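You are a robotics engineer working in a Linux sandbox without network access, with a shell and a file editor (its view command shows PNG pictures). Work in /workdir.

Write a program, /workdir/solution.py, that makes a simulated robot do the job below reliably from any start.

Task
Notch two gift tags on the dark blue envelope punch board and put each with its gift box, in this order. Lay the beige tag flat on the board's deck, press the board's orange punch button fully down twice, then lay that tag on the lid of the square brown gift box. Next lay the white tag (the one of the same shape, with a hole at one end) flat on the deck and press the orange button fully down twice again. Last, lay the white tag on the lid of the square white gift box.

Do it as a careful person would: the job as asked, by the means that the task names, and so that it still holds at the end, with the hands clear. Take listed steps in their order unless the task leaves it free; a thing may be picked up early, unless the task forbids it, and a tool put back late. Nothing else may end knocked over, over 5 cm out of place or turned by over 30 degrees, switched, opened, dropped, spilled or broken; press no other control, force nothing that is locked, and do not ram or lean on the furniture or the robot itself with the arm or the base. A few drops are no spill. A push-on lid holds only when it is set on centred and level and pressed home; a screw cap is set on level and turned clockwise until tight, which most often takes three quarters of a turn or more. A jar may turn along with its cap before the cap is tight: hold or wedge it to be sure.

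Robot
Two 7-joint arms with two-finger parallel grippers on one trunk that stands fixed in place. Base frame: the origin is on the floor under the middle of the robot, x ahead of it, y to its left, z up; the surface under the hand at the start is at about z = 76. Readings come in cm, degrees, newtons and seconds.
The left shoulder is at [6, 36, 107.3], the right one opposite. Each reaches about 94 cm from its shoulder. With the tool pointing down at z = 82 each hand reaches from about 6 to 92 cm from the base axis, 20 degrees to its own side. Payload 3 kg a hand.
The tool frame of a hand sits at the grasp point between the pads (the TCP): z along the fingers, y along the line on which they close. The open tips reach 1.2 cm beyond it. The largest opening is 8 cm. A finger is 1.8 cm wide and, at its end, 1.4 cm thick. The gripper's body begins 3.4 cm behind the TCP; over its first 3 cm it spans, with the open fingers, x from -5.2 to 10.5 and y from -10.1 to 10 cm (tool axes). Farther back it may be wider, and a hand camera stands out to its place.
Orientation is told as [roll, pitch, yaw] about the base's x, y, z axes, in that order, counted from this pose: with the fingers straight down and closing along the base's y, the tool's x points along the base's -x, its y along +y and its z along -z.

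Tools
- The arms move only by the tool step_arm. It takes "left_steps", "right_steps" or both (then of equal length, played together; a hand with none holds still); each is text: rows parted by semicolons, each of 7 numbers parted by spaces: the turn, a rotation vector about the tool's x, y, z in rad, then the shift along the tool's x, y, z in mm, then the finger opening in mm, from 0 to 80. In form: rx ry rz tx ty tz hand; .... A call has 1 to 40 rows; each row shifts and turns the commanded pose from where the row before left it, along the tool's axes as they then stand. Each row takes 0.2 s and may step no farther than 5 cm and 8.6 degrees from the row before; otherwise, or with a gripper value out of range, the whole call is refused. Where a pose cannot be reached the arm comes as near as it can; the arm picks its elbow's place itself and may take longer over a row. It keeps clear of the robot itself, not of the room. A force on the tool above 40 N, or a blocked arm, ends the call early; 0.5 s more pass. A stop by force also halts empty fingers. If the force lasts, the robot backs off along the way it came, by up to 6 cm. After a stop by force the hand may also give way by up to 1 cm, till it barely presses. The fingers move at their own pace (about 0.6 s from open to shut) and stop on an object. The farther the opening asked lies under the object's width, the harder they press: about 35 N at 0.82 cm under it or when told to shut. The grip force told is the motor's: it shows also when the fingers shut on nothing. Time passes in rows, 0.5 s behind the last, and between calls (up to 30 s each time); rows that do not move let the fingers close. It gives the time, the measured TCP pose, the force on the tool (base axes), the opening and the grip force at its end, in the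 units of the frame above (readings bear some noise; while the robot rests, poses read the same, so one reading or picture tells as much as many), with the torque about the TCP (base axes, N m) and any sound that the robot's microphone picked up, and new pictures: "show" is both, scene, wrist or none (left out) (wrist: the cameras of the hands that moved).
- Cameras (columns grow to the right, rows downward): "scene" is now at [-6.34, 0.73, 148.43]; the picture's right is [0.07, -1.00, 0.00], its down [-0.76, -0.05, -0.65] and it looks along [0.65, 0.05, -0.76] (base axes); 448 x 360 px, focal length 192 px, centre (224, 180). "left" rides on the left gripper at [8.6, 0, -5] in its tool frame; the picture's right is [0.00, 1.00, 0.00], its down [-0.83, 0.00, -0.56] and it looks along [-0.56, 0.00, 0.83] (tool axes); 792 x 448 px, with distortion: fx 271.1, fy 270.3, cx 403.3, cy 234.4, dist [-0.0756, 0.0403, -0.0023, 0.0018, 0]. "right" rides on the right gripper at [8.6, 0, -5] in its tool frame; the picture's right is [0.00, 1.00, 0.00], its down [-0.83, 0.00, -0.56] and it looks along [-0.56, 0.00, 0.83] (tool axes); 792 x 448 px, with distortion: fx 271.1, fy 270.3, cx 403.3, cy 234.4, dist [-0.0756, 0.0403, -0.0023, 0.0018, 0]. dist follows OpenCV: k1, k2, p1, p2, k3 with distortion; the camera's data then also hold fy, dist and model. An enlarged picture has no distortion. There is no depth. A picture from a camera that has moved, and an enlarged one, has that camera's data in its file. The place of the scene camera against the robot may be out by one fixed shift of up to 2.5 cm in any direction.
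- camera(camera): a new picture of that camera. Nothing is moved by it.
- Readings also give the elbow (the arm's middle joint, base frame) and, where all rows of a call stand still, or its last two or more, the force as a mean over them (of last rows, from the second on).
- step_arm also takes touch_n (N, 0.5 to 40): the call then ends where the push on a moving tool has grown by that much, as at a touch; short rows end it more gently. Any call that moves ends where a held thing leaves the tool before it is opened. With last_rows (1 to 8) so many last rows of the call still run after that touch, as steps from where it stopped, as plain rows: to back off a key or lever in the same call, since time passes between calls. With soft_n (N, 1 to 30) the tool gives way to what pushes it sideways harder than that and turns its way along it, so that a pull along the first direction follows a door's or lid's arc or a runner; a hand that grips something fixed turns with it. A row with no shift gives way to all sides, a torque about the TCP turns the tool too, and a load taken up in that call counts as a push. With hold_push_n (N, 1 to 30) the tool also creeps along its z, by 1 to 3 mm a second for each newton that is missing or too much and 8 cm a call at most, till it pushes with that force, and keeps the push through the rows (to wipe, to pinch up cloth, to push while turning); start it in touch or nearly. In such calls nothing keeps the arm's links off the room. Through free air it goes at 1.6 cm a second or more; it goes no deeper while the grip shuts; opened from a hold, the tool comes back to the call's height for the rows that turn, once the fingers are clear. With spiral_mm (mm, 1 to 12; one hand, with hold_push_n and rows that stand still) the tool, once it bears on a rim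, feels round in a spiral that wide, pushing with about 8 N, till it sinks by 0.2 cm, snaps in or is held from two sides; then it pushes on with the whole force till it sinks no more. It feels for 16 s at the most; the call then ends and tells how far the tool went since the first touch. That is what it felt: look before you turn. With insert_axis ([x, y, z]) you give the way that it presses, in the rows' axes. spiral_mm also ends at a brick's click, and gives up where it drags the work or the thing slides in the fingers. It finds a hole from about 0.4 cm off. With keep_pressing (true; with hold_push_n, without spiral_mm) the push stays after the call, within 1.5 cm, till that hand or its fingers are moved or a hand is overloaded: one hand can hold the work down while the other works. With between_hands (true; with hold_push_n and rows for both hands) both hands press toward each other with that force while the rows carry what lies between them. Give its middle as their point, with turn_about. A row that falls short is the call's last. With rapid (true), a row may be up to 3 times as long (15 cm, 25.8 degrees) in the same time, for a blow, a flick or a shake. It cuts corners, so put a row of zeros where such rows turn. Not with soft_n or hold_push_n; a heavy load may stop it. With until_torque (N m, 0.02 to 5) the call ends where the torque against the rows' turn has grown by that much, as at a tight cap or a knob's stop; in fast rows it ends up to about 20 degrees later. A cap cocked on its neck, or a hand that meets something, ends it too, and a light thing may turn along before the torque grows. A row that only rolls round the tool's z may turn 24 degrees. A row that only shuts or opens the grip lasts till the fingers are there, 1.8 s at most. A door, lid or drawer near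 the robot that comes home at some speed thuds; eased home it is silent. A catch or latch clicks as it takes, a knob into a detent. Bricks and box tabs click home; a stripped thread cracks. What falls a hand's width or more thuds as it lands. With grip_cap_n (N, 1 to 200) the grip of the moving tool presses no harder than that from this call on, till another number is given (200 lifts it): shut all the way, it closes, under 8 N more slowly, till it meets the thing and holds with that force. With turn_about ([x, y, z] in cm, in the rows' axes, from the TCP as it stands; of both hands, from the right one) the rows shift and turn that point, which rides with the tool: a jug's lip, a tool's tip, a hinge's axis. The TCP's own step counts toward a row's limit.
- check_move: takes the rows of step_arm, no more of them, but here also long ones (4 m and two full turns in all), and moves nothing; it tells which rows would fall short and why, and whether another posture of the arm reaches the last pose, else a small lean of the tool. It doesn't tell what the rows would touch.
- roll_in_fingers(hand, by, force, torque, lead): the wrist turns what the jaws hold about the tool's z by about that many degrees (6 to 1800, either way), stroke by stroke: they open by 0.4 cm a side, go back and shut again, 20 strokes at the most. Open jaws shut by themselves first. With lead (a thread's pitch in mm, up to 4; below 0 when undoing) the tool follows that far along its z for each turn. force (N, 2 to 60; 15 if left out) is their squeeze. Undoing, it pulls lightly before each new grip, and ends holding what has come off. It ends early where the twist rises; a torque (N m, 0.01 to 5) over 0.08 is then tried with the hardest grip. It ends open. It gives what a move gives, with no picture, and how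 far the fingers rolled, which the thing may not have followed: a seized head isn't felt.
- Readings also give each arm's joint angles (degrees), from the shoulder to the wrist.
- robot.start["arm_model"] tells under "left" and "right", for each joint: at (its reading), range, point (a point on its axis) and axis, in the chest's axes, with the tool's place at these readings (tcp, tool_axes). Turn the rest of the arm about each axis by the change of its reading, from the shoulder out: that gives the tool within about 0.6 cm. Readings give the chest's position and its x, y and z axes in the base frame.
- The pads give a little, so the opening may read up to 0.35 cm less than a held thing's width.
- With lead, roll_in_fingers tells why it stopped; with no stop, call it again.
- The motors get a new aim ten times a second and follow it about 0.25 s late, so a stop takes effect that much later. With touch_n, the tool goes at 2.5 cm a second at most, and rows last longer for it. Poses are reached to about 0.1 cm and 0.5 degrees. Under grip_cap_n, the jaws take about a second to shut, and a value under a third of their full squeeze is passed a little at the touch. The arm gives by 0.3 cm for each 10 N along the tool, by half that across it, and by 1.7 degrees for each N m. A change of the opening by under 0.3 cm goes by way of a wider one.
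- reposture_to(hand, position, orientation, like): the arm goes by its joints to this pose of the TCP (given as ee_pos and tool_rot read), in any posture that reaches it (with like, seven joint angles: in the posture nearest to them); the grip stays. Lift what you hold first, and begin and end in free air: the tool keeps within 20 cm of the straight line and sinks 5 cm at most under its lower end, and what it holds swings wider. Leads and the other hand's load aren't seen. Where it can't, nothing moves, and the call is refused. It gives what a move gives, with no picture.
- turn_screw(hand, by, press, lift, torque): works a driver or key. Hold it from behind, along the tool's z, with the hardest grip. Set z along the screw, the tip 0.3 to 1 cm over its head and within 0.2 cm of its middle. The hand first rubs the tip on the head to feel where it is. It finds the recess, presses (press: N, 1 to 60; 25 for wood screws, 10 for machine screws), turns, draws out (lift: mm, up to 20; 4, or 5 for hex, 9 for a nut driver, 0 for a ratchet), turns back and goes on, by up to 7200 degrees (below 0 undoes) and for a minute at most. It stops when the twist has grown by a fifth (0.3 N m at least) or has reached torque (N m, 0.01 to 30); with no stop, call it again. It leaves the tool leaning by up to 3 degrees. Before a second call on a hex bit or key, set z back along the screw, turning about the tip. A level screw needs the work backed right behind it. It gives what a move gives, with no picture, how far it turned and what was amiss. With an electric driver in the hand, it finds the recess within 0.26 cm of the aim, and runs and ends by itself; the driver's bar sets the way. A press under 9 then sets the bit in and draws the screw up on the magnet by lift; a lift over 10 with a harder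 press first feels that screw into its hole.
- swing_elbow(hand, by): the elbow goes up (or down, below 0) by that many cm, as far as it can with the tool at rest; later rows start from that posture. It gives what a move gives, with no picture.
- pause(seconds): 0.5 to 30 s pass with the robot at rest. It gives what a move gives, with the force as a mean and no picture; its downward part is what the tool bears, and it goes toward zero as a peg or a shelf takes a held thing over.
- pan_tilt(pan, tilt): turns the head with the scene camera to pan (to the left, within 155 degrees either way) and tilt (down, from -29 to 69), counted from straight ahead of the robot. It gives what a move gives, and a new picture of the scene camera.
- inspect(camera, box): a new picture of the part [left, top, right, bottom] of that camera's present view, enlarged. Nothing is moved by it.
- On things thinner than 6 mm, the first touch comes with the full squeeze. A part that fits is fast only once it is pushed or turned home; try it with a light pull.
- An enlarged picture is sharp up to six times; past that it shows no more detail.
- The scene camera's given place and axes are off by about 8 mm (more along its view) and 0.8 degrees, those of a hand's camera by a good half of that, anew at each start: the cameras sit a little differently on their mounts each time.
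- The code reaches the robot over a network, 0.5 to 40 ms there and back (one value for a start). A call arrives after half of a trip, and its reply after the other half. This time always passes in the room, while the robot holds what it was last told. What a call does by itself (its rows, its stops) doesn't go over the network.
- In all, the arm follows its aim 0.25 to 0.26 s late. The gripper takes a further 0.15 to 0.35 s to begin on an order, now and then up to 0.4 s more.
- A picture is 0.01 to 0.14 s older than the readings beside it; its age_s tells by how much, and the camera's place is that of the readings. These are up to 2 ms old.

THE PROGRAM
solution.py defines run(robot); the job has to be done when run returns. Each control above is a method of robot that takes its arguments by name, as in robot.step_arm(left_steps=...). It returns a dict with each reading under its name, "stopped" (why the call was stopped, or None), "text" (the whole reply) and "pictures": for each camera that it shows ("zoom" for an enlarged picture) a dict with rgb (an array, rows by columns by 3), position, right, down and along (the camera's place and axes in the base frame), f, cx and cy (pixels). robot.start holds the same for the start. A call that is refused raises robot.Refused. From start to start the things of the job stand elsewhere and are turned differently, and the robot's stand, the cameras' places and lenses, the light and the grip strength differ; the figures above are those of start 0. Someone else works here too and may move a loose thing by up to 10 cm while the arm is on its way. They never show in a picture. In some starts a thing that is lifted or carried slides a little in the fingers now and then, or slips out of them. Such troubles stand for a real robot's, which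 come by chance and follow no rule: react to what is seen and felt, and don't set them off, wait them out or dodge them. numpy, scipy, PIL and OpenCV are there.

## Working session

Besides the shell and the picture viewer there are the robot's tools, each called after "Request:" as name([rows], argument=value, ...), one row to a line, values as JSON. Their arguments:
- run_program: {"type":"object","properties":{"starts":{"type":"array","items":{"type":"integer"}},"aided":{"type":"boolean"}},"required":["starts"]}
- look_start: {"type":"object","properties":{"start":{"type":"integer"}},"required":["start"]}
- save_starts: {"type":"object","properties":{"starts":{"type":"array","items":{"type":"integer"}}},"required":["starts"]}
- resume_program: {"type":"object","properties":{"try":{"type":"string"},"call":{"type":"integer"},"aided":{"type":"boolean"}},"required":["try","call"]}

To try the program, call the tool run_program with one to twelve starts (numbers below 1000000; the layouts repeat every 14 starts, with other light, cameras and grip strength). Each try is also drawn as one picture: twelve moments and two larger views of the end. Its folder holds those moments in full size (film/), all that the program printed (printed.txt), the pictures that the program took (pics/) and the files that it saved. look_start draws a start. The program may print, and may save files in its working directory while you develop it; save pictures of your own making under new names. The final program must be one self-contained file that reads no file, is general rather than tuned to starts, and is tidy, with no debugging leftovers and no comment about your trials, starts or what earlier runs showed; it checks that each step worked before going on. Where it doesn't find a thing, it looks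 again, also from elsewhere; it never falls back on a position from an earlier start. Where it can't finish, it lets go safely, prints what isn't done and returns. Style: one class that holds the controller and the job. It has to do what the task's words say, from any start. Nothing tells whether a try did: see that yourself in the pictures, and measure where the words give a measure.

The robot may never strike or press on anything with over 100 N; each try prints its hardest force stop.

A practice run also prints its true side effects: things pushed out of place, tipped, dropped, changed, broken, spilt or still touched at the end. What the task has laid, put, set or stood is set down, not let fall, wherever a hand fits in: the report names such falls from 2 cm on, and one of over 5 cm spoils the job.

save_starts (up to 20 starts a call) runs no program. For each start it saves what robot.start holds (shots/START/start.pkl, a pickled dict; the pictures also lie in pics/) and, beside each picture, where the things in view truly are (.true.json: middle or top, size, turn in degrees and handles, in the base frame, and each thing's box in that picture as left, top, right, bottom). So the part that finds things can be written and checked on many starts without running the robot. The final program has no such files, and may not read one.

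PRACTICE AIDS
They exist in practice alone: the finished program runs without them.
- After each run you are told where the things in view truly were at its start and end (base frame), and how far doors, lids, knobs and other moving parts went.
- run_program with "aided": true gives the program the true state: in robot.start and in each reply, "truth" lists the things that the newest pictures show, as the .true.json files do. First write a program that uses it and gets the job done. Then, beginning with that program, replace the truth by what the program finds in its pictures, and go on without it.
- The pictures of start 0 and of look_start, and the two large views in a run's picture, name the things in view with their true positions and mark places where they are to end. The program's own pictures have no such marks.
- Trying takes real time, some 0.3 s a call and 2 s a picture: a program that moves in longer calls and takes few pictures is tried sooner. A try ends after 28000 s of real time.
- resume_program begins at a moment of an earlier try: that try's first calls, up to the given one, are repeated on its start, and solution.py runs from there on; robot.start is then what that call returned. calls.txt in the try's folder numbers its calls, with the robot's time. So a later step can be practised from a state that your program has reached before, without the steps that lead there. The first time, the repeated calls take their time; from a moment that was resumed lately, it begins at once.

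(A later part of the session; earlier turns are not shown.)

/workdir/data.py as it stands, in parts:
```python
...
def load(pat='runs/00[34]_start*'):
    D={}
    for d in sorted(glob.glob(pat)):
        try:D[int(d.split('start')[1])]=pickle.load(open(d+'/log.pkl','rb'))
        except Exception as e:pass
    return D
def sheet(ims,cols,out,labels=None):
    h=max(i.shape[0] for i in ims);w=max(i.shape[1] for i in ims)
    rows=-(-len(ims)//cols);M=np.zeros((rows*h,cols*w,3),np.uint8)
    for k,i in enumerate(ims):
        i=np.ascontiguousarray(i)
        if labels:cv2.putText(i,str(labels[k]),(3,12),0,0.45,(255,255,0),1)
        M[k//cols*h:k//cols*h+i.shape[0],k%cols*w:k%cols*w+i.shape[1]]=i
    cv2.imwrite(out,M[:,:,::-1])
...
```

```bash
cd /workdir && ls && cat src/head.py src/geom.py src/vision.py
```

```text
aided.py
base.py
data.py
gt.pkl
gt.py
kin.py
mont.py
pics
runs
shots
solution.py
src
start0
t1.py
tools_dump.py
tr.py
tv.py
v
"""Notch two gift tags on the envelope punch board and lay each on its gift box.

Lengths are in cm, angles in degrees and forces in N, all in the robot's base frame.
Things are found by fitting their outlines to the edges in the hand cameras' pictures.
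"""
from types import SimpleNamespace

import cv2
import numpy as np
from scipy.spatial.transform import Rotation

UP = np.array([0.0, 0.0, 1.0])
FINGERS_DOWN = np.diag([-1.0, 1.0, -1.0])
SIDE = {"left": 1, "right": -1}
OTHER_HAND = {"left": "right", "right": "left"}
JOBS = (("beige tag", "brown box"), ("white tag", "white box"))

# Heights: the table's rough one, the others above the table.
TABLE_HEIGHT = 76.0
TAG_HEIGHT = 0.2
PAD_HEIGHT = 0.4
DECK_HEIGHT = 1.2
LID_HEIGHT = 3.7
BUTTON_HEIGHT = 3.7

# Outlines run anticlockwise round a thing's middle; a tag's x points to its eyelet,
# the board's x to its button.
TAG = ((-4.5, -2.7), (3.2, -2.7), (4.5, -1.4), (4.5, 1.4), (3.2, 2.7), (-4.5, 2.7))
LID = ((-3.8, -3.8), (3.8, -3.8), (3.8, 3.8), (-3.8, 3.8))
BOARD = ((-9.3, -13.1), (7.9, -13.1), (7.9, -3.3), (9.2, -1.9), (9.2, 1.9), (7.9, 3.3),
         (7.9, 13.1), (-9.3, 13.1))
EYELET = (3.65, 0.0, 0.0)
BUTTON = (5.9, 0.1, 0.0)
DECK_MIDDLE = (-2.6, 1.0, 0.0)
TAG_WIDTH = 5.4
BUTTON_TRAVEL = 0.8

# The gripper, in tool axes. FINGER_PAD is the dark pad of a fully open finger, as
# (y, z) on the finger's face toward the camera.
FINGERTIP = 1.23
FINGER_HALF_WIDTH = 0.9
FINGER_THICKNESS = 1.4
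FINGER_PAD = ((3.24, -1.25), (3.92, -1.25), (4.885, -0.38), (4.875, 1.09), (3.79, 1.09))

# How far a fit may move a pose: x, y, z in cm, then about these axes in radians.
FIT_ON_PLANE = (3.0, 3.0, 0.02, 1e-4, 1e-4, 0.5)
FIT_LEVEL = (3.0, 3.0, 1.0, 1e-4, 1e-4, 0.5)
FIT_FREE = (3.0, 3.0, 2.0, 0.3, 0.3, 0.5)
FIT_SHIFT = (1.0, 1.0, 1.0, 0.01, 0.01, 0.01)


class TagJob:
    """The controller of both arms and their cameras, and the job that it does."""

    # ---------------------------------------------------------------- geometry

    @staticmethod
    def heading(angle):
        return np.array([np.cos(np.radians(angle)), np.sin(np.radians(angle)), 0.0])

    @staticmethod
    def wrap(angle, middle=0.0, period=360.0):
        return (angle - middle + period / 2) % period - period / 2 + middle

    @staticmethod
    def turned(yaw):
        return Rotation.from_euler("z", yaw, degrees=True).as_matrix()

    @staticmethod
    def pose(pos, rot):
        return SimpleNamespace(pos=np.array(pos, float), rot=np.array(rot, float))

    @staticmethod
    def yaw_of(thing):
        return np.degrees(np.arctan2(thing.rot[1, 0], thing.rot[0, 0]))

    @staticmethod
    def tilt_of(thing):
        return np.degrees(np.arccos(min(1.0, abs(thing.rot[2, 2]))))

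    @staticmethod
    def apart(one, other):
        return np.linalg.norm((one - other)[..., :2], axis=-1)

    @staticmethod
    def outline(corners, spacing, closed=True):
        """Points along a polygon's sides, away from its corners, and their outward normals."""
        corners = np.c_[corners, np.zeros(len(corners))]
        sides = list(zip(corners, np.roll(corners, -1, axis=0)))
        points, normals = [], []
        for start, end in sides if closed else sides[:-1]:
            length = np.linalg.norm(end - start)
            along = (end - start) / length
            for at in np.linspace(0.6 * spacing, length - 0.6 * spacing, round(length / spacing)):
                points.append(start + at * along)
                normals.append(np.cross(along, UP))
        return np.array(points), np.array(normals)

    @staticmethod
    def patch(half_x, half_y, spacing):
        """A grid of points over a rectangle round the origin, rows along y."""
        nx, ny = round(half_x / spacing), round(half_y / spacing)
        x, y = np.meshgrid(np.arange(-nx, nx + 1), np.arange(-ny, ny + 1))
        return np.stack([x, y, 0 * x], axis=-1) * spacing

    # ------------------------------------------------------------------ pictures

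    def look(self, hand):
        """A new picture of a hand's camera, with its gradients and what the hand hides."""
        picture = self.robot.camera(camera=hand)["pictures"][hand]
        tool = self.tool(hand)
        colour = np.log(cv2.GaussianBlur(picture["rgb"].astype(np.float32), (0, 0), 1.0) + 10)
        view = SimpleNamespace(
            tool=tool, colour=colour,
            origin=np.array(picture["position"]) + tool.rot @ self.camera_error[hand],
            axes=np.array([picture["right"], picture["down"], picture["along"]]),
            focal=np.array([picture["f"], picture.get("fy", picture["f"])]),
            centre=np.array([picture["cx"], picture["cy"]]),
            lens=picture.get("dist", np.zeros(5)),
            slope_u=cv2.Sobel(colour, cv2.CV_32F, 1, 0) / 8,
            slope_v=cv2.Sobel(colour, cv2.CV_32F, 0, 1) / 8,
            clear=np.zeros(colour.shape[:2], np.float32))
        view.clear[3:-3, 3:-3] = 1
        half = self.width(hand) / 2
        finger = np.array([(0.8 * half - 0.2, -1.5), (0.8 * half - 0.2, 0.5), (half - 0.5, 1.35),
                           (half + 1.7, 1.35), (half + 1.7, -0.3), (half + 3.0, -2.0),
                           (half + 3.0, -3.8), (half - 0.3, -3.8)])
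        for side in (1, -1):
            self.hide(view, np.c_[np.full(len(finger), FINGER_HALF_WIDTH), finger * (side, 1)])
        return view

    def hide(self, view, corners):
        """Leave a polygon, given in tool axes, out of all fits to this view."""
        pixels = self.project(view, view.tool.pos + np.array(corners) @ view.tool.rot.T)
        cv2.fillPoly(view.clear, [pixels.round().astype(np.int32)], 0)

    @staticmethod
    def project(view, points):
        local = (points - view.origin) @ view.axes.T
        depth = np.maximum(local[..., 2], 1e-3)
        x, y = np.clip(local[..., 0] / depth, -3, 3), np.clip(local[..., 1] / depth, -3, 3)
        k1, k2, p1, p2, k3 = view.lens
        r2 = x * x + y * y
        radial = 1 + r2 * (k1 + r2 * (k2 + r2 * k3))
        bent = np.stack([x * radial + 2 * p1 * x * y + p2 * (r2 + 2 * x * x),
                         y * radial + 2 * p2 * x * y + p1 * (r2 + 2 * y * y)], axis=-1)
        return view.centre + view.focal * bent

    @staticmethod
    def sample(image, pixels):
        grid = np.asarray(pixels, np.float32)
        grid = grid if grid.ndim == 3 else grid.reshape(1, -1, 2)
        values = cv2.remap(image, grid, None, cv2.INTER_LINEAR, borderMode=cv2.BORDER_REPLICATE)
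        return values.reshape(pixels.shape[:-1] + image.shape[2:])

    def colours(self, view, thing, points):
        """The log colours at those of these points of a thing that are in view."""
        pixels = self.project(view, thing.pos + np.reshape(points, (-1, 3)) @ thing.rot.T)
        return self.sample(view.colour, pixels)[self.sample(view.clear, pixels) > 0.99]

    def search(self, view, shape, plane, reach, turns, cell, count):
        """The poses in a plane, within reach of its origin, where edges best follow a shape."""
        points, normals = shape
        rim = int(np.linalg.norm(points, axis=1).max() / cell) + 2
        half = (round(reach / cell) + rim) * cell
        pixels = self.project(view, plane.pos + self.patch(half, half, cell) @ plane.rot.T)
        flat = cv2.GaussianBlur(self.sample(view.colour, pixels), (0, 0), 0.6)
        clear = cv2.erode(self.sample(view.clear, pixels), np.ones((3, 3)))
        gx, gy = cv2.Sobel(flat, cv2.CV_32F, 1, 0) / 8, cv2.Sobel(flat, cv2.CV_32F, 0, 1) / 8
        xx, yy, xy = (gx * gx).mean(axis=2), (gy * gy).mean(axis=2), (gx * gy).mean(axis=2)
        field = np.dstack([xx - yy, 2 * xy]) * (clear / (xx + yy + 0.02 ** 2))[..., None]
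        field = cv2.GaussianBlur(field, (0, 0), 0.7)
        scores = []
        for turn in turns:
            rot = self.turned(turn)
            column, row = ((points @ rot.T)[:, :2] / cell + rim).round().astype(int).T
            nx, ny = (normals @ rot.T)[:, :2].T
            stencil = np.zeros((2 * rim + 1, 2 * rim + 1, 3), np.float32)
            np.add.at(stencil, (row, column), np.c_[nx * nx - ny * ny, 2 * nx * ny, nx * 0 + 1])
            agree = cv2.matchTemplate(field, stencil[..., :2].copy(), cv2.TM_CCORR)
            seen = cv2.matchTemplate(clear, stencil[..., 2].copy(), cv2.TM_CCORR)
            scores.append(agree / np.maximum(seen, 0.7 * len(points)))
        best, best_turn = np.max(scores, axis=0), np.argmax(scores, axis=0)
        peaks = np.argwhere((best == cv2.dilate(best, np.ones((7, 7)))) & (best > 0.25))
        poses = []
        for row, column in sorted(peaks, key=lambda peak: -best[tuple(peak)])[:count]:
            offset = np.array([column, row, 0]) * cell - np.array([1, 1, 0]) * (half - rim * cell)
            poses.append(self.pose(plane.pos + plane.rot @ offset,
                                   plane.rot @ self.turned(turns[best_turn[row, column]])))
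        return poses

    def edges_near(self, view, points, tangents, reach):
        """For each point: the image normal, the offset of the best edge along it, its quality."""
        pixels = self.project(view, points)
        along = self.project(view, points + 0.05 * tangents) - pixels
        normal = along[:, ::-1] * (1, -1) / (np.linalg.norm(along, axis=1)[:, None] + 1e-9)
        offsets = np.linspace(-reach, reach, int(6 * reach) + 1)
        rays = pixels[:, None] + offsets[:, None] * normal[:, None]
        du, dv = self.sample(view.slope_u, rays), self.sample(view.slope_v, rays)
        nu, nv = normal[:, 0, None, None], normal[:, 1, None, None]
        across = ((du * nu + dv * nv) ** 2).mean(axis=2)
        askew = ((du * nv - dv * nu) ** 2).mean(axis=2)
        quality = np.maximum(across - askew, 0) / (across + askew + 0.015 ** 2)
        across = cv2.GaussianBlur(across, (7, 1), 1.5)
        quality *= across == cv2.dilate(across, np.ones((1, 7)))
        quality[:, [0, -1]] = 0
        best = np.argmax(quality * np.exp(-(offsets / reach) ** 2), axis=1)
        seen = self.sample(view.clear, rays).min(axis=1) > 0.99
        return normal, offsets[best], quality[np.arange(len(best)), best] * seen, seen

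    def fit(self, view, shape, start, freedom):
        """Settle a shape on the edges near it; support tells how well they bear it out."""
        points, normals = shape
        thing = self.pose(start.pos, start.rot)
        scale = view.focal[0] / np.linalg.norm(start.pos - view.origin)
        moved, prior = np.zeros(6), np.diag(np.power(freedom, -2.0))
        for reach in (0.5, 0.4, 0.3, 0.2, 0.1, 0.1):
            arms = points @ thing.rot.T
            at, tangents = thing.pos + arms, np.cross(UP, normals) @ thing.rot.T
            normal, offset, quality, seen = self.edges_near(
                view, at, tangents, max(2.5, reach * scale))
            pixels = self.project(view, at)
            shift = np.stack([((self.project(view, at + 0.01 * axis) - pixels) * normal).sum(1)
                              for axis in np.eye(3)], axis=1) / 0.01
            jacobian = np.c_[shift, np.cross(arms, shift)]
            miss = offset / 3
            for _ in range(4):
                weighted = jacobian.T * (0.3 * quality / (1 + miss ** 2))
                step = np.linalg.solve(weighted @ jacobian + prior,
                                       weighted @ offset - prior @ moved)
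                miss = offset - jacobian @ step
            moved += step
            thing.pos += step[:3]
            thing.rot = Rotation.from_rotvec(step[3:]).as_matrix() @ thing.rot
        tolerance = max(1.2, 0.08 * scale)
        thing.seen = seen.mean()
        thing.support = (quality / (1 + (miss / tolerance) ** 4)).sum() / max(seen.sum(), 1)
        return thing

    def calibrate(self, hand):
        """Find how far the camera is off its given place, from where it sees the open fingers."""
        view = self.look(hand)
        view.clear[:] = 1
        points, normals = self.outline(FINGER_PAD, 0.1, closed=False)
        shape = np.r_[points, points * (-1, 1, 1)], np.r_[normals, normals * (-1, 1, 1)]
        face = self.pose(view.tool.pos + FINGER_HALF_WIDTH * view.tool.rot[:, 0],
                         view.tool.rot[:, [1, 2, 0]])
        fits = [self.fit(view, shape, found, FIT_SHIFT)
                for depth in np.arange(-1.2, 1.3, 0.3)
                for found in self.search(
                    view, shape, self.pose(face.pos + depth * face.rot[:, 2], face.rot),
                    1.6, [0], 0.05, 1)]
        pads = max(fits, key=lambda found: found.support, default=None)
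        if pads is None or pads.support < 0.55:
            return False
        self.camera_error[hand] += view.tool.rot.T @ (face.pos - pads.pos)
        return True
```

```bash
cd /workdir && cat aided.py && cat tv.py t1.py data.py mont.py
```

```text
import numpy as np, cv2, pickle
from scipy.spatial.transform import Rotation as Rot
np.set_printoptions(precision=2,suppress=True)
R0=np.diag([-1.,1,-1]); SIDE={'left':1,'right':-1}; OTHER={'left':'right','right':'left'}
def unit(a): return np.array([np.cos(np.radians(a)),np.sin(np.radians(a)),0])
def wrap(a,c,p=360): return (a-c+p/2)%p-p/2+c
def ori(yaw,tilt=(0,0,0)):
    return Rot.from_rotvec(tilt).as_matrix()@Rot.from_euler('z',yaw,degrees=True).as_matrix()@R0
class B:
    def __init__(s,robot):
        s.r=robot;s.st=dict(robot.start);s.open={'left':80,'right':80};s.n=0;s.log=[];s.T={};s.tags=[];s.active=0
        s.learn(robot.start)
    def learn(s,r):
        ts=[t for t in r.get('truth',[]) if t['name']=='chipboard tag']
        if not s.tags: s.tags=ts
        elif len(ts)==2:
            for k in range(2):
                if ts[k]['centre']!=s.tags[k]['centre']:print('      tag',k,ts[k]['centre'],ts[k]['yaw'],ts[k]['tilt'])
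            s.tags=ts
        elif len(ts)==1:
            t=ts[0];o=s.tags[1-s.active]
            k=1-s.active if np.linalg.norm(np.array(t['centre'])-o['centre'])<0.5 else s.active
            if s.tags[k]['centre']!=t['centre']:print('      tag',k,t['centre'],t['yaw'],t['tilt'])
            s.tags=list(s.tags);s.tags[k]=t
        for t in r.get('truth',[]):
            if t['name']!='chipboard tag':
                o=s.T.get(t['name'])
                if o and 'top' in t and np.linalg.norm(np.subtract(o['top'],t['top']))>0.25:print('      MOVED',t)
                s.T[t['name']]=t
    def pos(s,h): return np.array(s.st[h+'_ee_pos'],float)
    def rot(s,h): return Rot.from_euler('xyz',s.st[h+'_tool_rot'],degrees=True).as_matrix()@R0
    def bearing(s,h,p): return np.degrees(np.arctan2(p[1]-36*SIDE[h],p[0]-6))
    def att(s,h):
        R=s.rot(h);ax=np.cross([0,0,-1],R[:,2]);n=np.linalg.norm(ax)
        tilt=ax/max(n,1e-9)*np.arctan2(n,-R[2,2])
        f=Rot.from_rotvec(-tilt).as_matrix()@R
        return wrap(np.degrees(np.arctan2(-f[1,0],-f[0,0])),s.bearing(h,s.pos(h))-45*SIDE[h]),tilt
    def rows(s,h,p1,yaw=None,tilt=(0,0,0),step=4,n=None):
        p=s.pos(h);y0,t0=s.att(h)
        if yaw is None:yaw=y0
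        tilt=np.array(tilt,float)
        n=n or max(1,int(np.ceil(max(np.linalg.norm(p1-p)/step,np.hypot(yaw-y0,np.degrees(np.linalg.norm(tilt-t0)))/7.5))))
        Rs=[ori(y0+(yaw-y0)*i/n,t0+(tilt-t0)*i/n) for i in range(n+1)]
        return [[*Rot.from_matrix(a.T@b).as_rotvec(),*(a.T@(p1-p)/n*10),s.open[h]] for a,b in zip(Rs,Rs[1:])]
    def send(s,h,rows,tag='',**k):
        txt=';'.join(' '.join('%.5f'%v for v in r) for r in rows)
        r=s.r.step_arm(**{h+'_steps':txt},**k)
        s.st.update(r);s.n+=1
        extra=[l for l in r['text'].split('\n') if not l.startswith(('left_','right_','t:','chest','head','left joints','right joints','stopped'))]
        print(s.n,tag,h,'t',r['t'],r[h+'_ee_pos'],r[h+'_tool_rot'],'F',r[h+'_force'],'w',r[h+'_width'],r[h+'_grasp_force'],'el',r[h+'_elbow'][2],(r['stopped'] or '')[:110],extra or '')
        s.learn(r)
        return r
    def go(s,h,p,yaw=None,tilt=(0,0,0),step=4,tag='',**k):
        return s.send(h,s.rows(h,np.array(p,float),yaw,tilt,step),tag,**k)
    def shift(s,h,d,step=1,still=0,tag='',**k):
        n=int(np.ceil(np.linalg.norm(d)/step))
        return s.send(h,[[0,0,0,*(s.rot(h).T@d*10/n),s.open[h]]]*n+[[0]*6+[s.open[h]]]*still,tag,**k)
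    def grip(s,h,mm,**k):
        s.open[h]=mm
        return s.send(h,[[0]*6+[mm]],'grip',**k)
    def snap(s,h,name):
        r=s.r.camera(camera=h);s.learn(r)
        s.log.append(dict(name=name,hand=h,pic=r['pictures'][h],truth=r['truth'],pos=s.pos(h),rot=s.rot(h),width=s.st[h+'_width'],T=dict(s.T),tags=list(s.tags)))
    def slack(s,h,p,tilt=(0,0,0)):
        z=Rot.from_rotvec(tilt).apply([0,0,-1]);d=p-20.7*z-np.array([6,36*SIDE[h],107.3]);a=d@z
        return 71.9-np.hypot(np.linalg.norm(d-a*z)-8.8,a)
    def park(s,h):
        p=s.pos(h);y,t=s.att(h)
        if p[2]<88: s.go(h,[p[0],p[1],88],y,t)
        s.open[h]=80
        s.go(h,[38,38*SIDE[h],104],0,tag='park')
    def pick(s,h,k):
        for a in range(4):
            t=s.tags[k];c=np.array(t['centre']);yaw=wrap(t['yaw'],s.bearing(h,c)-20*SIDE[h],180)
            s.open[h]=80
            s.go(h,c+[0,0,14],yaw,tag='hover');s.snap(h,'taghover')
            if np.linalg.norm(c-s.tags[k]['centre'])>0.5:continue
            s.open[h]=66
            s.go(h,c+[0,0,4],yaw,tag='low');s.snap(h,'taglow')
            if np.linalg.norm(c-s.tags[k]['centre'])>0.5:s.shift(h,[0,0,8],4);continue
            s.go(h,c+[0,0,0.5],yaw,step=0.25,touch_n=3,tag='touch')
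            s.grip(h,0)
            s.shift(h,[0,0,1.5],0.5,tag='lift');s.snap(h,'held')
            if s.st[h+'_width']>4:return True
            s.grip(h,80);s.shift(h,[0,0,8],4)
    def move_tag(s,h,k,name):
        for a in range(3):
            if not s.pick(h,k):return
            p=s.pos(h)
            if name=='deck':
                c=np.array(s.T['punch board deck']['top'])+[0,0,1.2]
                while min(s.slack(x,c) for x in SIDE)<1.2:c[0]-=0.1
                yaw=-90*SIDE[h]
            else:
                c=np.array(s.T[name]['top'])+[0,0,1.2];yaw=0
            s.go(h,[p[0],p[1],81.7],step=1)
            if name!='deck':
                s.go(h,np.r_[(c+6*unit(yaw))[:2],81.7],yaw,step=2,tag='carry');s.snap(h,'lid6')
                if s.st[h+'_width']>4: s.go(h,np.r_[(c+3*unit(yaw))[:2],81.7],yaw,step=2,tag='carry');s.snap(h,'lid3')
                c=np.array(s.T[name]['top'])+[0,0,1.2]
            if s.st[h+'_width']>4: s.go(h,[c[0],c[1],81.7],yaw,step=2,tag='carry');s.snap(h,'over_'+name[:4])
            if s.st[h+'_width']>4:
                s.go(h,c-[0,0,0.7],yaw,step=0.25,touch_n=3,tag='touch')
            ok=s.st[h+'_width']>4
            s.grip(h,66)
            s.shift(h,[0,0,2],1);s.open[h]=80;s.shift(h,[0,0,10],4);s.snap(h,'laid_'+name[:4] if ok else 'lost')
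            if ok:return True
            s.snap(OTHER[h],'lostother')
    def press(s):
        b=np.array(s.T['orange punch button']['centre'])+[0,0,0.6]
        h=max(SIDE,key=lambda x:s.slack(x,b));be=s.bearing(h,b)
        s.park(OTHER[h])
        s.go(h,b-14*unit(be)+[0,0,16],be,tag='board');s.snap(h,'board')
        ax=np.cross([0,0,-1],unit(be))
        lean=next((l for l in range(0,46) if s.slack(h,b+[0,0,0.5],ax*np.radians(l))>1.2),45)
        tilt=ax*np.radians(lean);yaw=be-180*SIDE[h] if lean>10 else be
        print('lean',lean)
        s.open[h]=0
        s.go(h,b-14*unit(be)+[0,0,14],yaw,tilt)
        z=ori(yaw,tilt)[:,2];x=np.cross(z,ax);x*=-np.sign(x[2])
        tcp=b-1.2*z-(0.9*x if lean>3 else 0)
        s.go(h,tcp+[0,0,6],yaw,tilt);s.snap(h,'button6')
        s.go(h,tcp+[0,0,2],yaw,tilt);s.snap(h,'button2')
        for i in range(2):
            s.shift(h,[0,0,-3],0.2,touch_n=2,tag='touch')
            d=np.array([0,0,-1])-0.15*unit(be)
            s.shift(h,d*1.2,0.3,2)
            for j in range(6):
                r=s.shift(h,d*0.25,0.3,2);print('      now',s.T['orange punch button']['now'])
                if r[h+'_force'][2]>19:break
            s.shift(h,-d*(1.2+0.25*(j+1))+[0,0,1.0],0.6,1)
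        s.go(h,b-10*unit(be)+[0,0,12],yaw,tilt)
        s.park(h)
def run(robot):
    import sys
    out=sys.stdout;sys.stdout=open('trace.txt','w')
    b=B(robot)
    try:
        for h in SIDE:
            b.go(h,[40,18*SIDE[h],108],0)
        for h in SIDE:b.snap(h,'survey')
        for k,name in enumerate(('brown gift box lid','white gift box lid')):
            b.active=k;b.park('right')
            b.move_tag('left',k,'deck')
            b.press()
            b.park('left')
            c=np.array(b.T[name]['top'])
            b.go('right',c+[0,0,14],0);b.snap('right','box')
            b.move_tag('right',k,name)
        b.go('right',[45,-18,100],0);b.snap('right','end')
    finally:
        sys.stdout.close();sys.stdout=out
        pickle.dump(b.log,open('log.pkl','wb'))
# offline harness: plays logged pictures to the vision code
import numpy as np,time,sys
from data import *
def build(parts):
    ns={};exec(''.join(open(f'src/{p}.py').read() for p in parts),ns);return ns
class Cam:
    def camera(s,camera):return {'pictures':{camera:s.e['pic']}}
def make(ns):
    J=ns['TagJob'];j=J.__new__(J);j.robot=Cam();j.camera_error={'left':np.zeros(3),'right':np.zeros(3)};j.table=76.0;j.known={}
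    j.tool=lambda h:j.pose(j.robot.e['pos'],j.robot.e['rot']);j.width=lambda h:j.robot.e['width']
    return j
from tv import *
ns=build(['head','geom','vision']);D=load();G=pickle.load(open('gt.pkl','rb'))
E=[]
for (s,h),x in G.items():
    out=[]
    for e in [e for e in D[s] if e['hand']==h and e['name'] in('survey','taghover','box')][:3]:
        j=make(ns);j.robot.e=e;t=time.time();ok=j.calibrate(h)
        p=e['pic'];A=np.array([p['right'],p['down'],p['along']]);g=e['rot'].T@(x[:3]@A)
        out.append(f'{ok} {np.round(j.camera_error[h]-g,2)}');E.append(j.camera_error[h]-g)
    print(s,h,*out,round(time.time()-t,1))
print(np.mean(E,0),np.std(E,0))
import pickle,glob,numpy as np,cv2
def load(pat='runs/00[34]_start*'):
    D={}
    for d in sorted(glob.glob(pat)):
        try:D[int(d.split('start')[1])]=pickle.load(open(d+'/log.pkl','rb'))
        except Exception as e:pass
    return D
def sheet(ims,cols,out,labels=None):
    h=max(i.shape[0] for i in ims);w=max(i.shape[1] for i in ims)
    rows=-(-len(ims)//cols);M=np.zeros((rows*h,cols*w,3),np.uint8)
    for k,i in enumerate(ims):
        i=np.ascontiguousarray(i)
        if labels:cv2.putText(i,str(labels[k]),(3,12),0,0.45,(255,255,0),1)
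        M[k//cols*h:k//cols*h+i.shape[0],k%cols*w:k%cols*w+i.shape[1]]=i
    cv2.imwrite(out,M[:,:,::-1])
def project(p,pts):
    d=(pts-p['position'])@np.array([p['right'],p['down'],p['along']]).T
    x,y=d[...,0]/d[...,2],d[...,1]/d[...,2];r=x*x+y*y
    k1,k2,p1,p2,k3=p['dist'];g=1+r*(k1+r*(k2+r*k3))
    return np.stack([p['cx']+p['f']*(x*g+2*p1*x*y+p2*(r+2*x*x)),p['cy']+p['fy']*(y*g+p1*(r+2*y*y)+2*p2*x*y)],-1)
def warp(p,c,yaw,hx,hy,res):
    a,b=np.meshgrid(np.arange(-hx,hx+res/2,res),np.arange(hy,-hy-res/2,-res))
    t=np.radians(yaw);P=np.array(c)+a[...,None]*[np.cos(t),np.sin(t),0]+b[...,None]*[-np.sin(t),np.cos(t),0]
    uv=project(p,P).astype(np.float32)
    return cv2.remap(p['rgb'],uv[...,0],uv[...,1],cv2.INTER_CUBIC)
import sys,cv2,numpy as np
out,cols,scale=sys.argv[1],int(sys.argv[2]),float(sys.argv[3])
ims=[]
for f in sys.argv[4:]:
    im=cv2.imread(f)
    if ('left' in f or 'right' in f) and 'pics' in f: im=im[::-1,::-1]
    im=cv2.resize(im,None,fx=scale,fy=scale,interpolation=cv2.INTER_AREA)
    cv2.putText(im,'/'.join(f.split('/')[-3::2])[:-4],(5,15),0,0.5,(0,255,255),1);ims.append(im)
h=max(i.shape[0] for i in ims);w=max(i.shape[1] for i in ims)
rows=-(-len(ims)//cols);M=np.zeros((rows*h,cols*w,3),np.uint8)
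for k,i in enumerate(ims):M[k//cols*h:k//cols*h+i.shape[0],k%cols*w:k%cols*w+i.shape[1]]=i
cv2.imwrite(out,M)
```

```bash
cd /workdir && ls runs && python3 -c "
from data import *
D=load()
for s in sorted(D): print(s,[e['name']+e['hand'][0] for e in D[s]])
e=D[2][0]
for t in e['truth']: print(t)
print({k:(v if k!='rgb' else v.shape) for k,v in e['pic'].items()})
sheet([np.ascontiguousarray(x['pic']['rgb'][::-1,::-1]) for x in D[2][:2]+D[10][:2]],2,'v/a.png')
" | cut -c1-420
```

```text
002_start0
003_start1
003_start10
003_start2
004_start11
004_start12
004_start13
004_start3
004_start4
004_start5
004_start6
004_start7
004_start8
004_start9
1 ['surveyl', 'surveyr', 'taghoverl', 'taglowl', 'heldl', 'over_deckl', 'laid_deckl', 'boardr', 'button6r', 'button2r', 'boxr', 'taghoverr', 'taglowr', 'heldr', 'lid6r', 'lid3r', 'over_browr', 'laid_browr', 'taghoverl', 'taglowl', 'heldl', 'over_deckl', 'laid_deckl', 'boardr', 'button6r', 'button2r', 'boxr', 'taghoverr', 'taglowr']
2 ['surveyl', 'surveyr', 'taghoverl', 'taglowl', 'heldl', 'over_deckl', 'laid_deckl', 'boardl', 'button6l', 'button2l', 'boxr', 'taghoverr', 'taglowr', 'heldr', 'lid6r', 'lid3r', 'over_browr', 'laid_browr', 'taghoverl', 'taglowl', 'taghoverl', 'taglowl', 'heldl', 'over_deckl', 'laid_deckl', 'boardl', 'button6l', 'button2l', 'boxr', 'taghoverr', 'taglowr', 'heldr', 'lid6r', 'lid3r', 'over_whitr', 'laid_whitr', 'endr']
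3 ['surveyl', 'surveyr', 'taghoverl', 'taglowl', 'heldl', 'over_deckl', 'lostl', 'lostotherr', 'taghoverl', 'taglowl', 'heldl', 'taghoverl', 'taglowl', 'heldl', 'over_deckl', 'laid_deckl', 'boardr', 'button6r', 'button2r', 'boxr', 'taghoverr', 'taglowr', 'heldr', 'lid6r', 'lid3r', 'over_browr', 'laid_browr', 'taghoverl', 'taglowl', 'heldl', 'over_deckl', 'laid_deckl', 'boardr', 'button6r', 'button2r', 'boxr', 'taghov
4 ['surveyl', 'surveyr', 'taghoverl', 'taglowl', 'heldl', 'over_deckl', 'laid_deckl', 'boardr', 'button6r', 'button2r', 'boxr', 'taghoverr', 'taglowr', 'heldr', 'lid6r', 'lid3r', 'over_browr', 'laid_browr', 'taghoverl', 'taglowl', 'heldl', 'over_deckl', 'laid_deckl', 'boardr', 'button6r', 'button2r', 'boxr', 'taghoverr', 'taglowr', 'heldr', 'lid6r', 'lostr', 'lostotherl', 'taghoverr', 'taglowr', 'heldr', 'lid6r', 'li
5 ['surveyl', 'surveyr', 'taghoverl', 'taglowl', 'heldl', 'over_deckl', 'laid_deckl', 'boardr', 'button6r', 'button2r', 'boxr', 'taghoverr', 'taglowr', 'heldr', 'lid6r', 'lid3r', 'over_browr', 'laid_browr', 'taghoverl', 'taglowl', 'heldl', 'over_deckl', 'laid_deckl', 'boardr', 'button6r', 'button2r', 'boxr', 'taghoverr', 'taglowr', 'heldr', 'lid6r', 'lid3r', 'over_whitr', 'laid_whitr', 'endr']
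6 ['surveyl', 'surveyr', 'taghoverl', 'taglowl', 'taghoverl', 'taglowl', 'heldl', 'over_deckl', 'laid_deckl', 'boardr', 'button6r', 'button2r', 'boxr', 'taghoverr', 'taglowr', 'heldr', 'lid6r', 'lid3r', 'over_browr', 'laid_browr', 'taghoverl', 'taglowl', 'heldl', 'over_deckl', 'laid_deckl', 'boardr', 'button6r', 'button2r', 'boxr', 'taghoverr', 'taglowr', 'heldr', 'lid6r', 'lid3r', 'over_whitr', 'laid_whitr', 'endr']
7 ['surveyl', 'surveyr', 'taghoverl', 'taglowl', 'heldl', 'over_deckl', 'lostl', 'lostotherr', 'taghoverl', 'taglowl', 'heldl', 'over_deckl', 'laid_deckl', 'boardr', 'button6r', 'button2r', 'boxr', 'taghoverr', 'taglowr', 'heldr', 'lid6r', 'lid3r', 'over_browr', 'laid_browr', 'taghoverl', 'taglowl', 'heldl', 'over_deckl', 'laid_deckl', 'boardr', 'button6r', 'button2r', 'boxr', 'taghoverr', 'taglowr', 'heldr', 'lid6r'
8 ['surveyl', 'surveyr', 'taghoverl', 'taglowl', 'heldl', 'over_deckl', 'laid_deckl', 'boardr', 'button6r', 'button2r', 'boxr', 'taghoverr', 'taglowr', 'heldr', 'lid6r', 'lid3r', 'over_browr', 'laid_browr', 'taghoverl', 'taglowl', 'heldl', 'over_deckl', 'laid_deckl', 'boardr', 'button6r', 'button2r', 'boxr', 'taghoverr', 'taglowr', 'heldr', 'lid6r', 'lid3r', 'over_whitr', 'laid_whitr', 'endr']
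9 ['surveyl', 'surveyr', 'taghoverl', 'taglowl', 'heldl', 'over_deckl', 'laid_deckl', 'boardr', 'button6r', 'button2r', 'boxr', 'taghoverr', 'taglowr', 'heldr', 'lid6r', 'lid3r', 'over_browr', 'laid_browr', 'taghoverl', 'taglowl', 'heldl', 'over_deckl', 'laid_deckl', 'boardr', 'button6r', 'button2r', 'boxr', 'taghoverr', 'taglowr', 'heldr', 'lid6r', 'lid3r', 'over_whitr', 'laid_whitr', 'endr']
10 ['surveyl', 'surveyr', 'taghoverl', 'taglowl', 'heldl', 'over_deckl', 'laid_deckl', 'boardr', 'button6r', 'button2r', 'boxr', 'taghoverr', 'taglowr', 'heldr', 'lid6r', 'lid3r', 'over_browr', 'laid_browr', 'taghoverl', 'taglowl', 'heldl', 'over_deckl', 'laid_deckl', 'boardr', 'button6r', 'button2r', 'boxr', 'taghoverr', 'taglowr', 'heldr', 'lid6r', 'lid3r', 'over_whitr', 'laid_whitr', 'endr']
11 ['surveyl', 'surveyr', 'taghoverl', 'taglowl', 'taghoverl', 'taglowl', 'heldl', 'over_deckl', 'laid_deckl', 'boardr', 'button6r', 'button2r', 'boxr', 'taghoverr', 'taglowr', 'heldr', 'lid6r', 'lid3r', 'over_browr', 'laid_browr', 'taghoverl', 'taglowl', 'heldl', 'over_deckl', 'laid_deckl', 'boardr', 'button6r', 'button2r', 'boxr', 'taghoverr', 'taglowr', 'heldr', 'lid6r', 'lid3r', 'over_whitr', 'laid_whitr', 'endr'
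12 ['surveyl', 'surveyr', 'taghoverl', 'taglowl', 'heldl', 'over_deckl', 'laid_deckl', 'boardr', 'button6r', 'button2r', 'boxr', 'taghoverr', 'taglowr', 'heldr', 'lid6r', 'lid3r', 'over_browr', 'laid_browr', 'taghoverl', 'taglowl', 'heldl', 'over_deckl', 'laid_deckl', 'boardr', 'button6r', 'button2r', 'boxr', 'taghoverr', 'taglowr', 'heldr', 'lid6r', 'lid3r', 'over_whitr', 'laid_whitr', 'endr']
13 ['surveyl', 'surveyr', 'taghoverl', 'taglowl', 'heldl', 'over_deckl', 'laid_deckl', 'boardl', 'button6l', 'button2l', 'boxr', 'taghoverr', 'taglowr', 'heldr', 'lid6r', 'lostr', 'lostotherl', 'taghoverr', 'taglowr', 'heldr', 'lid6r', 'lid3r', 'over_browr', 'laid_browr', 'taghoverl', 'taglowl', 'heldl', 'lostl', 'lostotherr', 'taghoverl', 'taglowl', 'heldl', 'over_deckl', 'laid_deckl', 'boardl', 'button6l', 'button2
{'name': 'chipboard tag', 'centre': [56.5, 12.5, 76.1], 'size': [9.0, 5.4, 0.2], 'yaw': 67.0, 'tilt': 0, 'foot_top_z': [76.0, 76.2]}
{'name': 'punch board deck', 'top': [79.0, 5.3, 77.2], 'size': [22.0, 12.4], 'yaw': -90.0}
{'name': 'orange punch button', 'centre': [87.5, 3.3, 79.1], 'moves': 'slides', 'axis': [0.0, 0.0, -1.0], 'now': -0.0, 'shut_open': [0.0, 0.8]}
{'name': 'brown gift box lid', 'top': [60.0, -9.0, 79.7], 'size': [6.8, 6.8], 'yaw': -90.0}
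{'name': 'chipboard tag', 'centre': [56.8, 22.5, 76.1], 'size': [9.0, 5.4, 0.2], 'yaw': 173.0, 'tilt': 0, 'foot_top_z': [76.0, 76.2]}
{'name': 'white gift box lid', 'top': [60.0, -22.0, 79.7], 'size': [6.8, 6.8], 'yaw': -90.0}
{'name': 'gift box lid', 'centre': [60.0, -22.0, 78.9], 'size': [7.6, 7.6, 1.6], 'yaw': -90.0, 'tilt': 0, 'foot_top_z': [78.1, 79.7]}
{'name': 'gift box lid', 'centre': [60.0, -9.0, 78.9], 'size': [7.6, 7.6, 1.6], 'yaw': -90.0, 'tilt': 0, 'foot_top_z': [78.1, 79.7]}
{'name': 'gift box', 'centre': [60.0, -22.0, 77.7], 'size': [7.0, 7.0, 3.5], 'yaw': -90.0, 'tilt': 0, 'foot_top_z': [76.0, 79.5]}
{'name': 'gift box', 'centre': [60.0, -9.0, 77.7], 'size': [7.0, 7.0, 3.5], 'yaw': -90.0, 'tilt': 0, 'foot_top_z': [76.0, 79.5]}
{'position': array([ 31.35,  18.07, 112.98]), 'right': array([-2.e-04,  1.e+00,  1.e-03]), 'down': array([ 8.281e-01, -4.000e-04,  5.607e-01]), 'along': array([ 0.5607,  0.0009, -0.8281]), 'f': 271.1, 'cx': 403.3, 'cy': 234.4, 'fy': 270.3, 'dist': array([-0.0756,  0.0403, -0.0023,  0.0018,  0.    ]), 'model': 'radial', 'age_s': 0.046, 'rgb': (448, 792, 3)}
```

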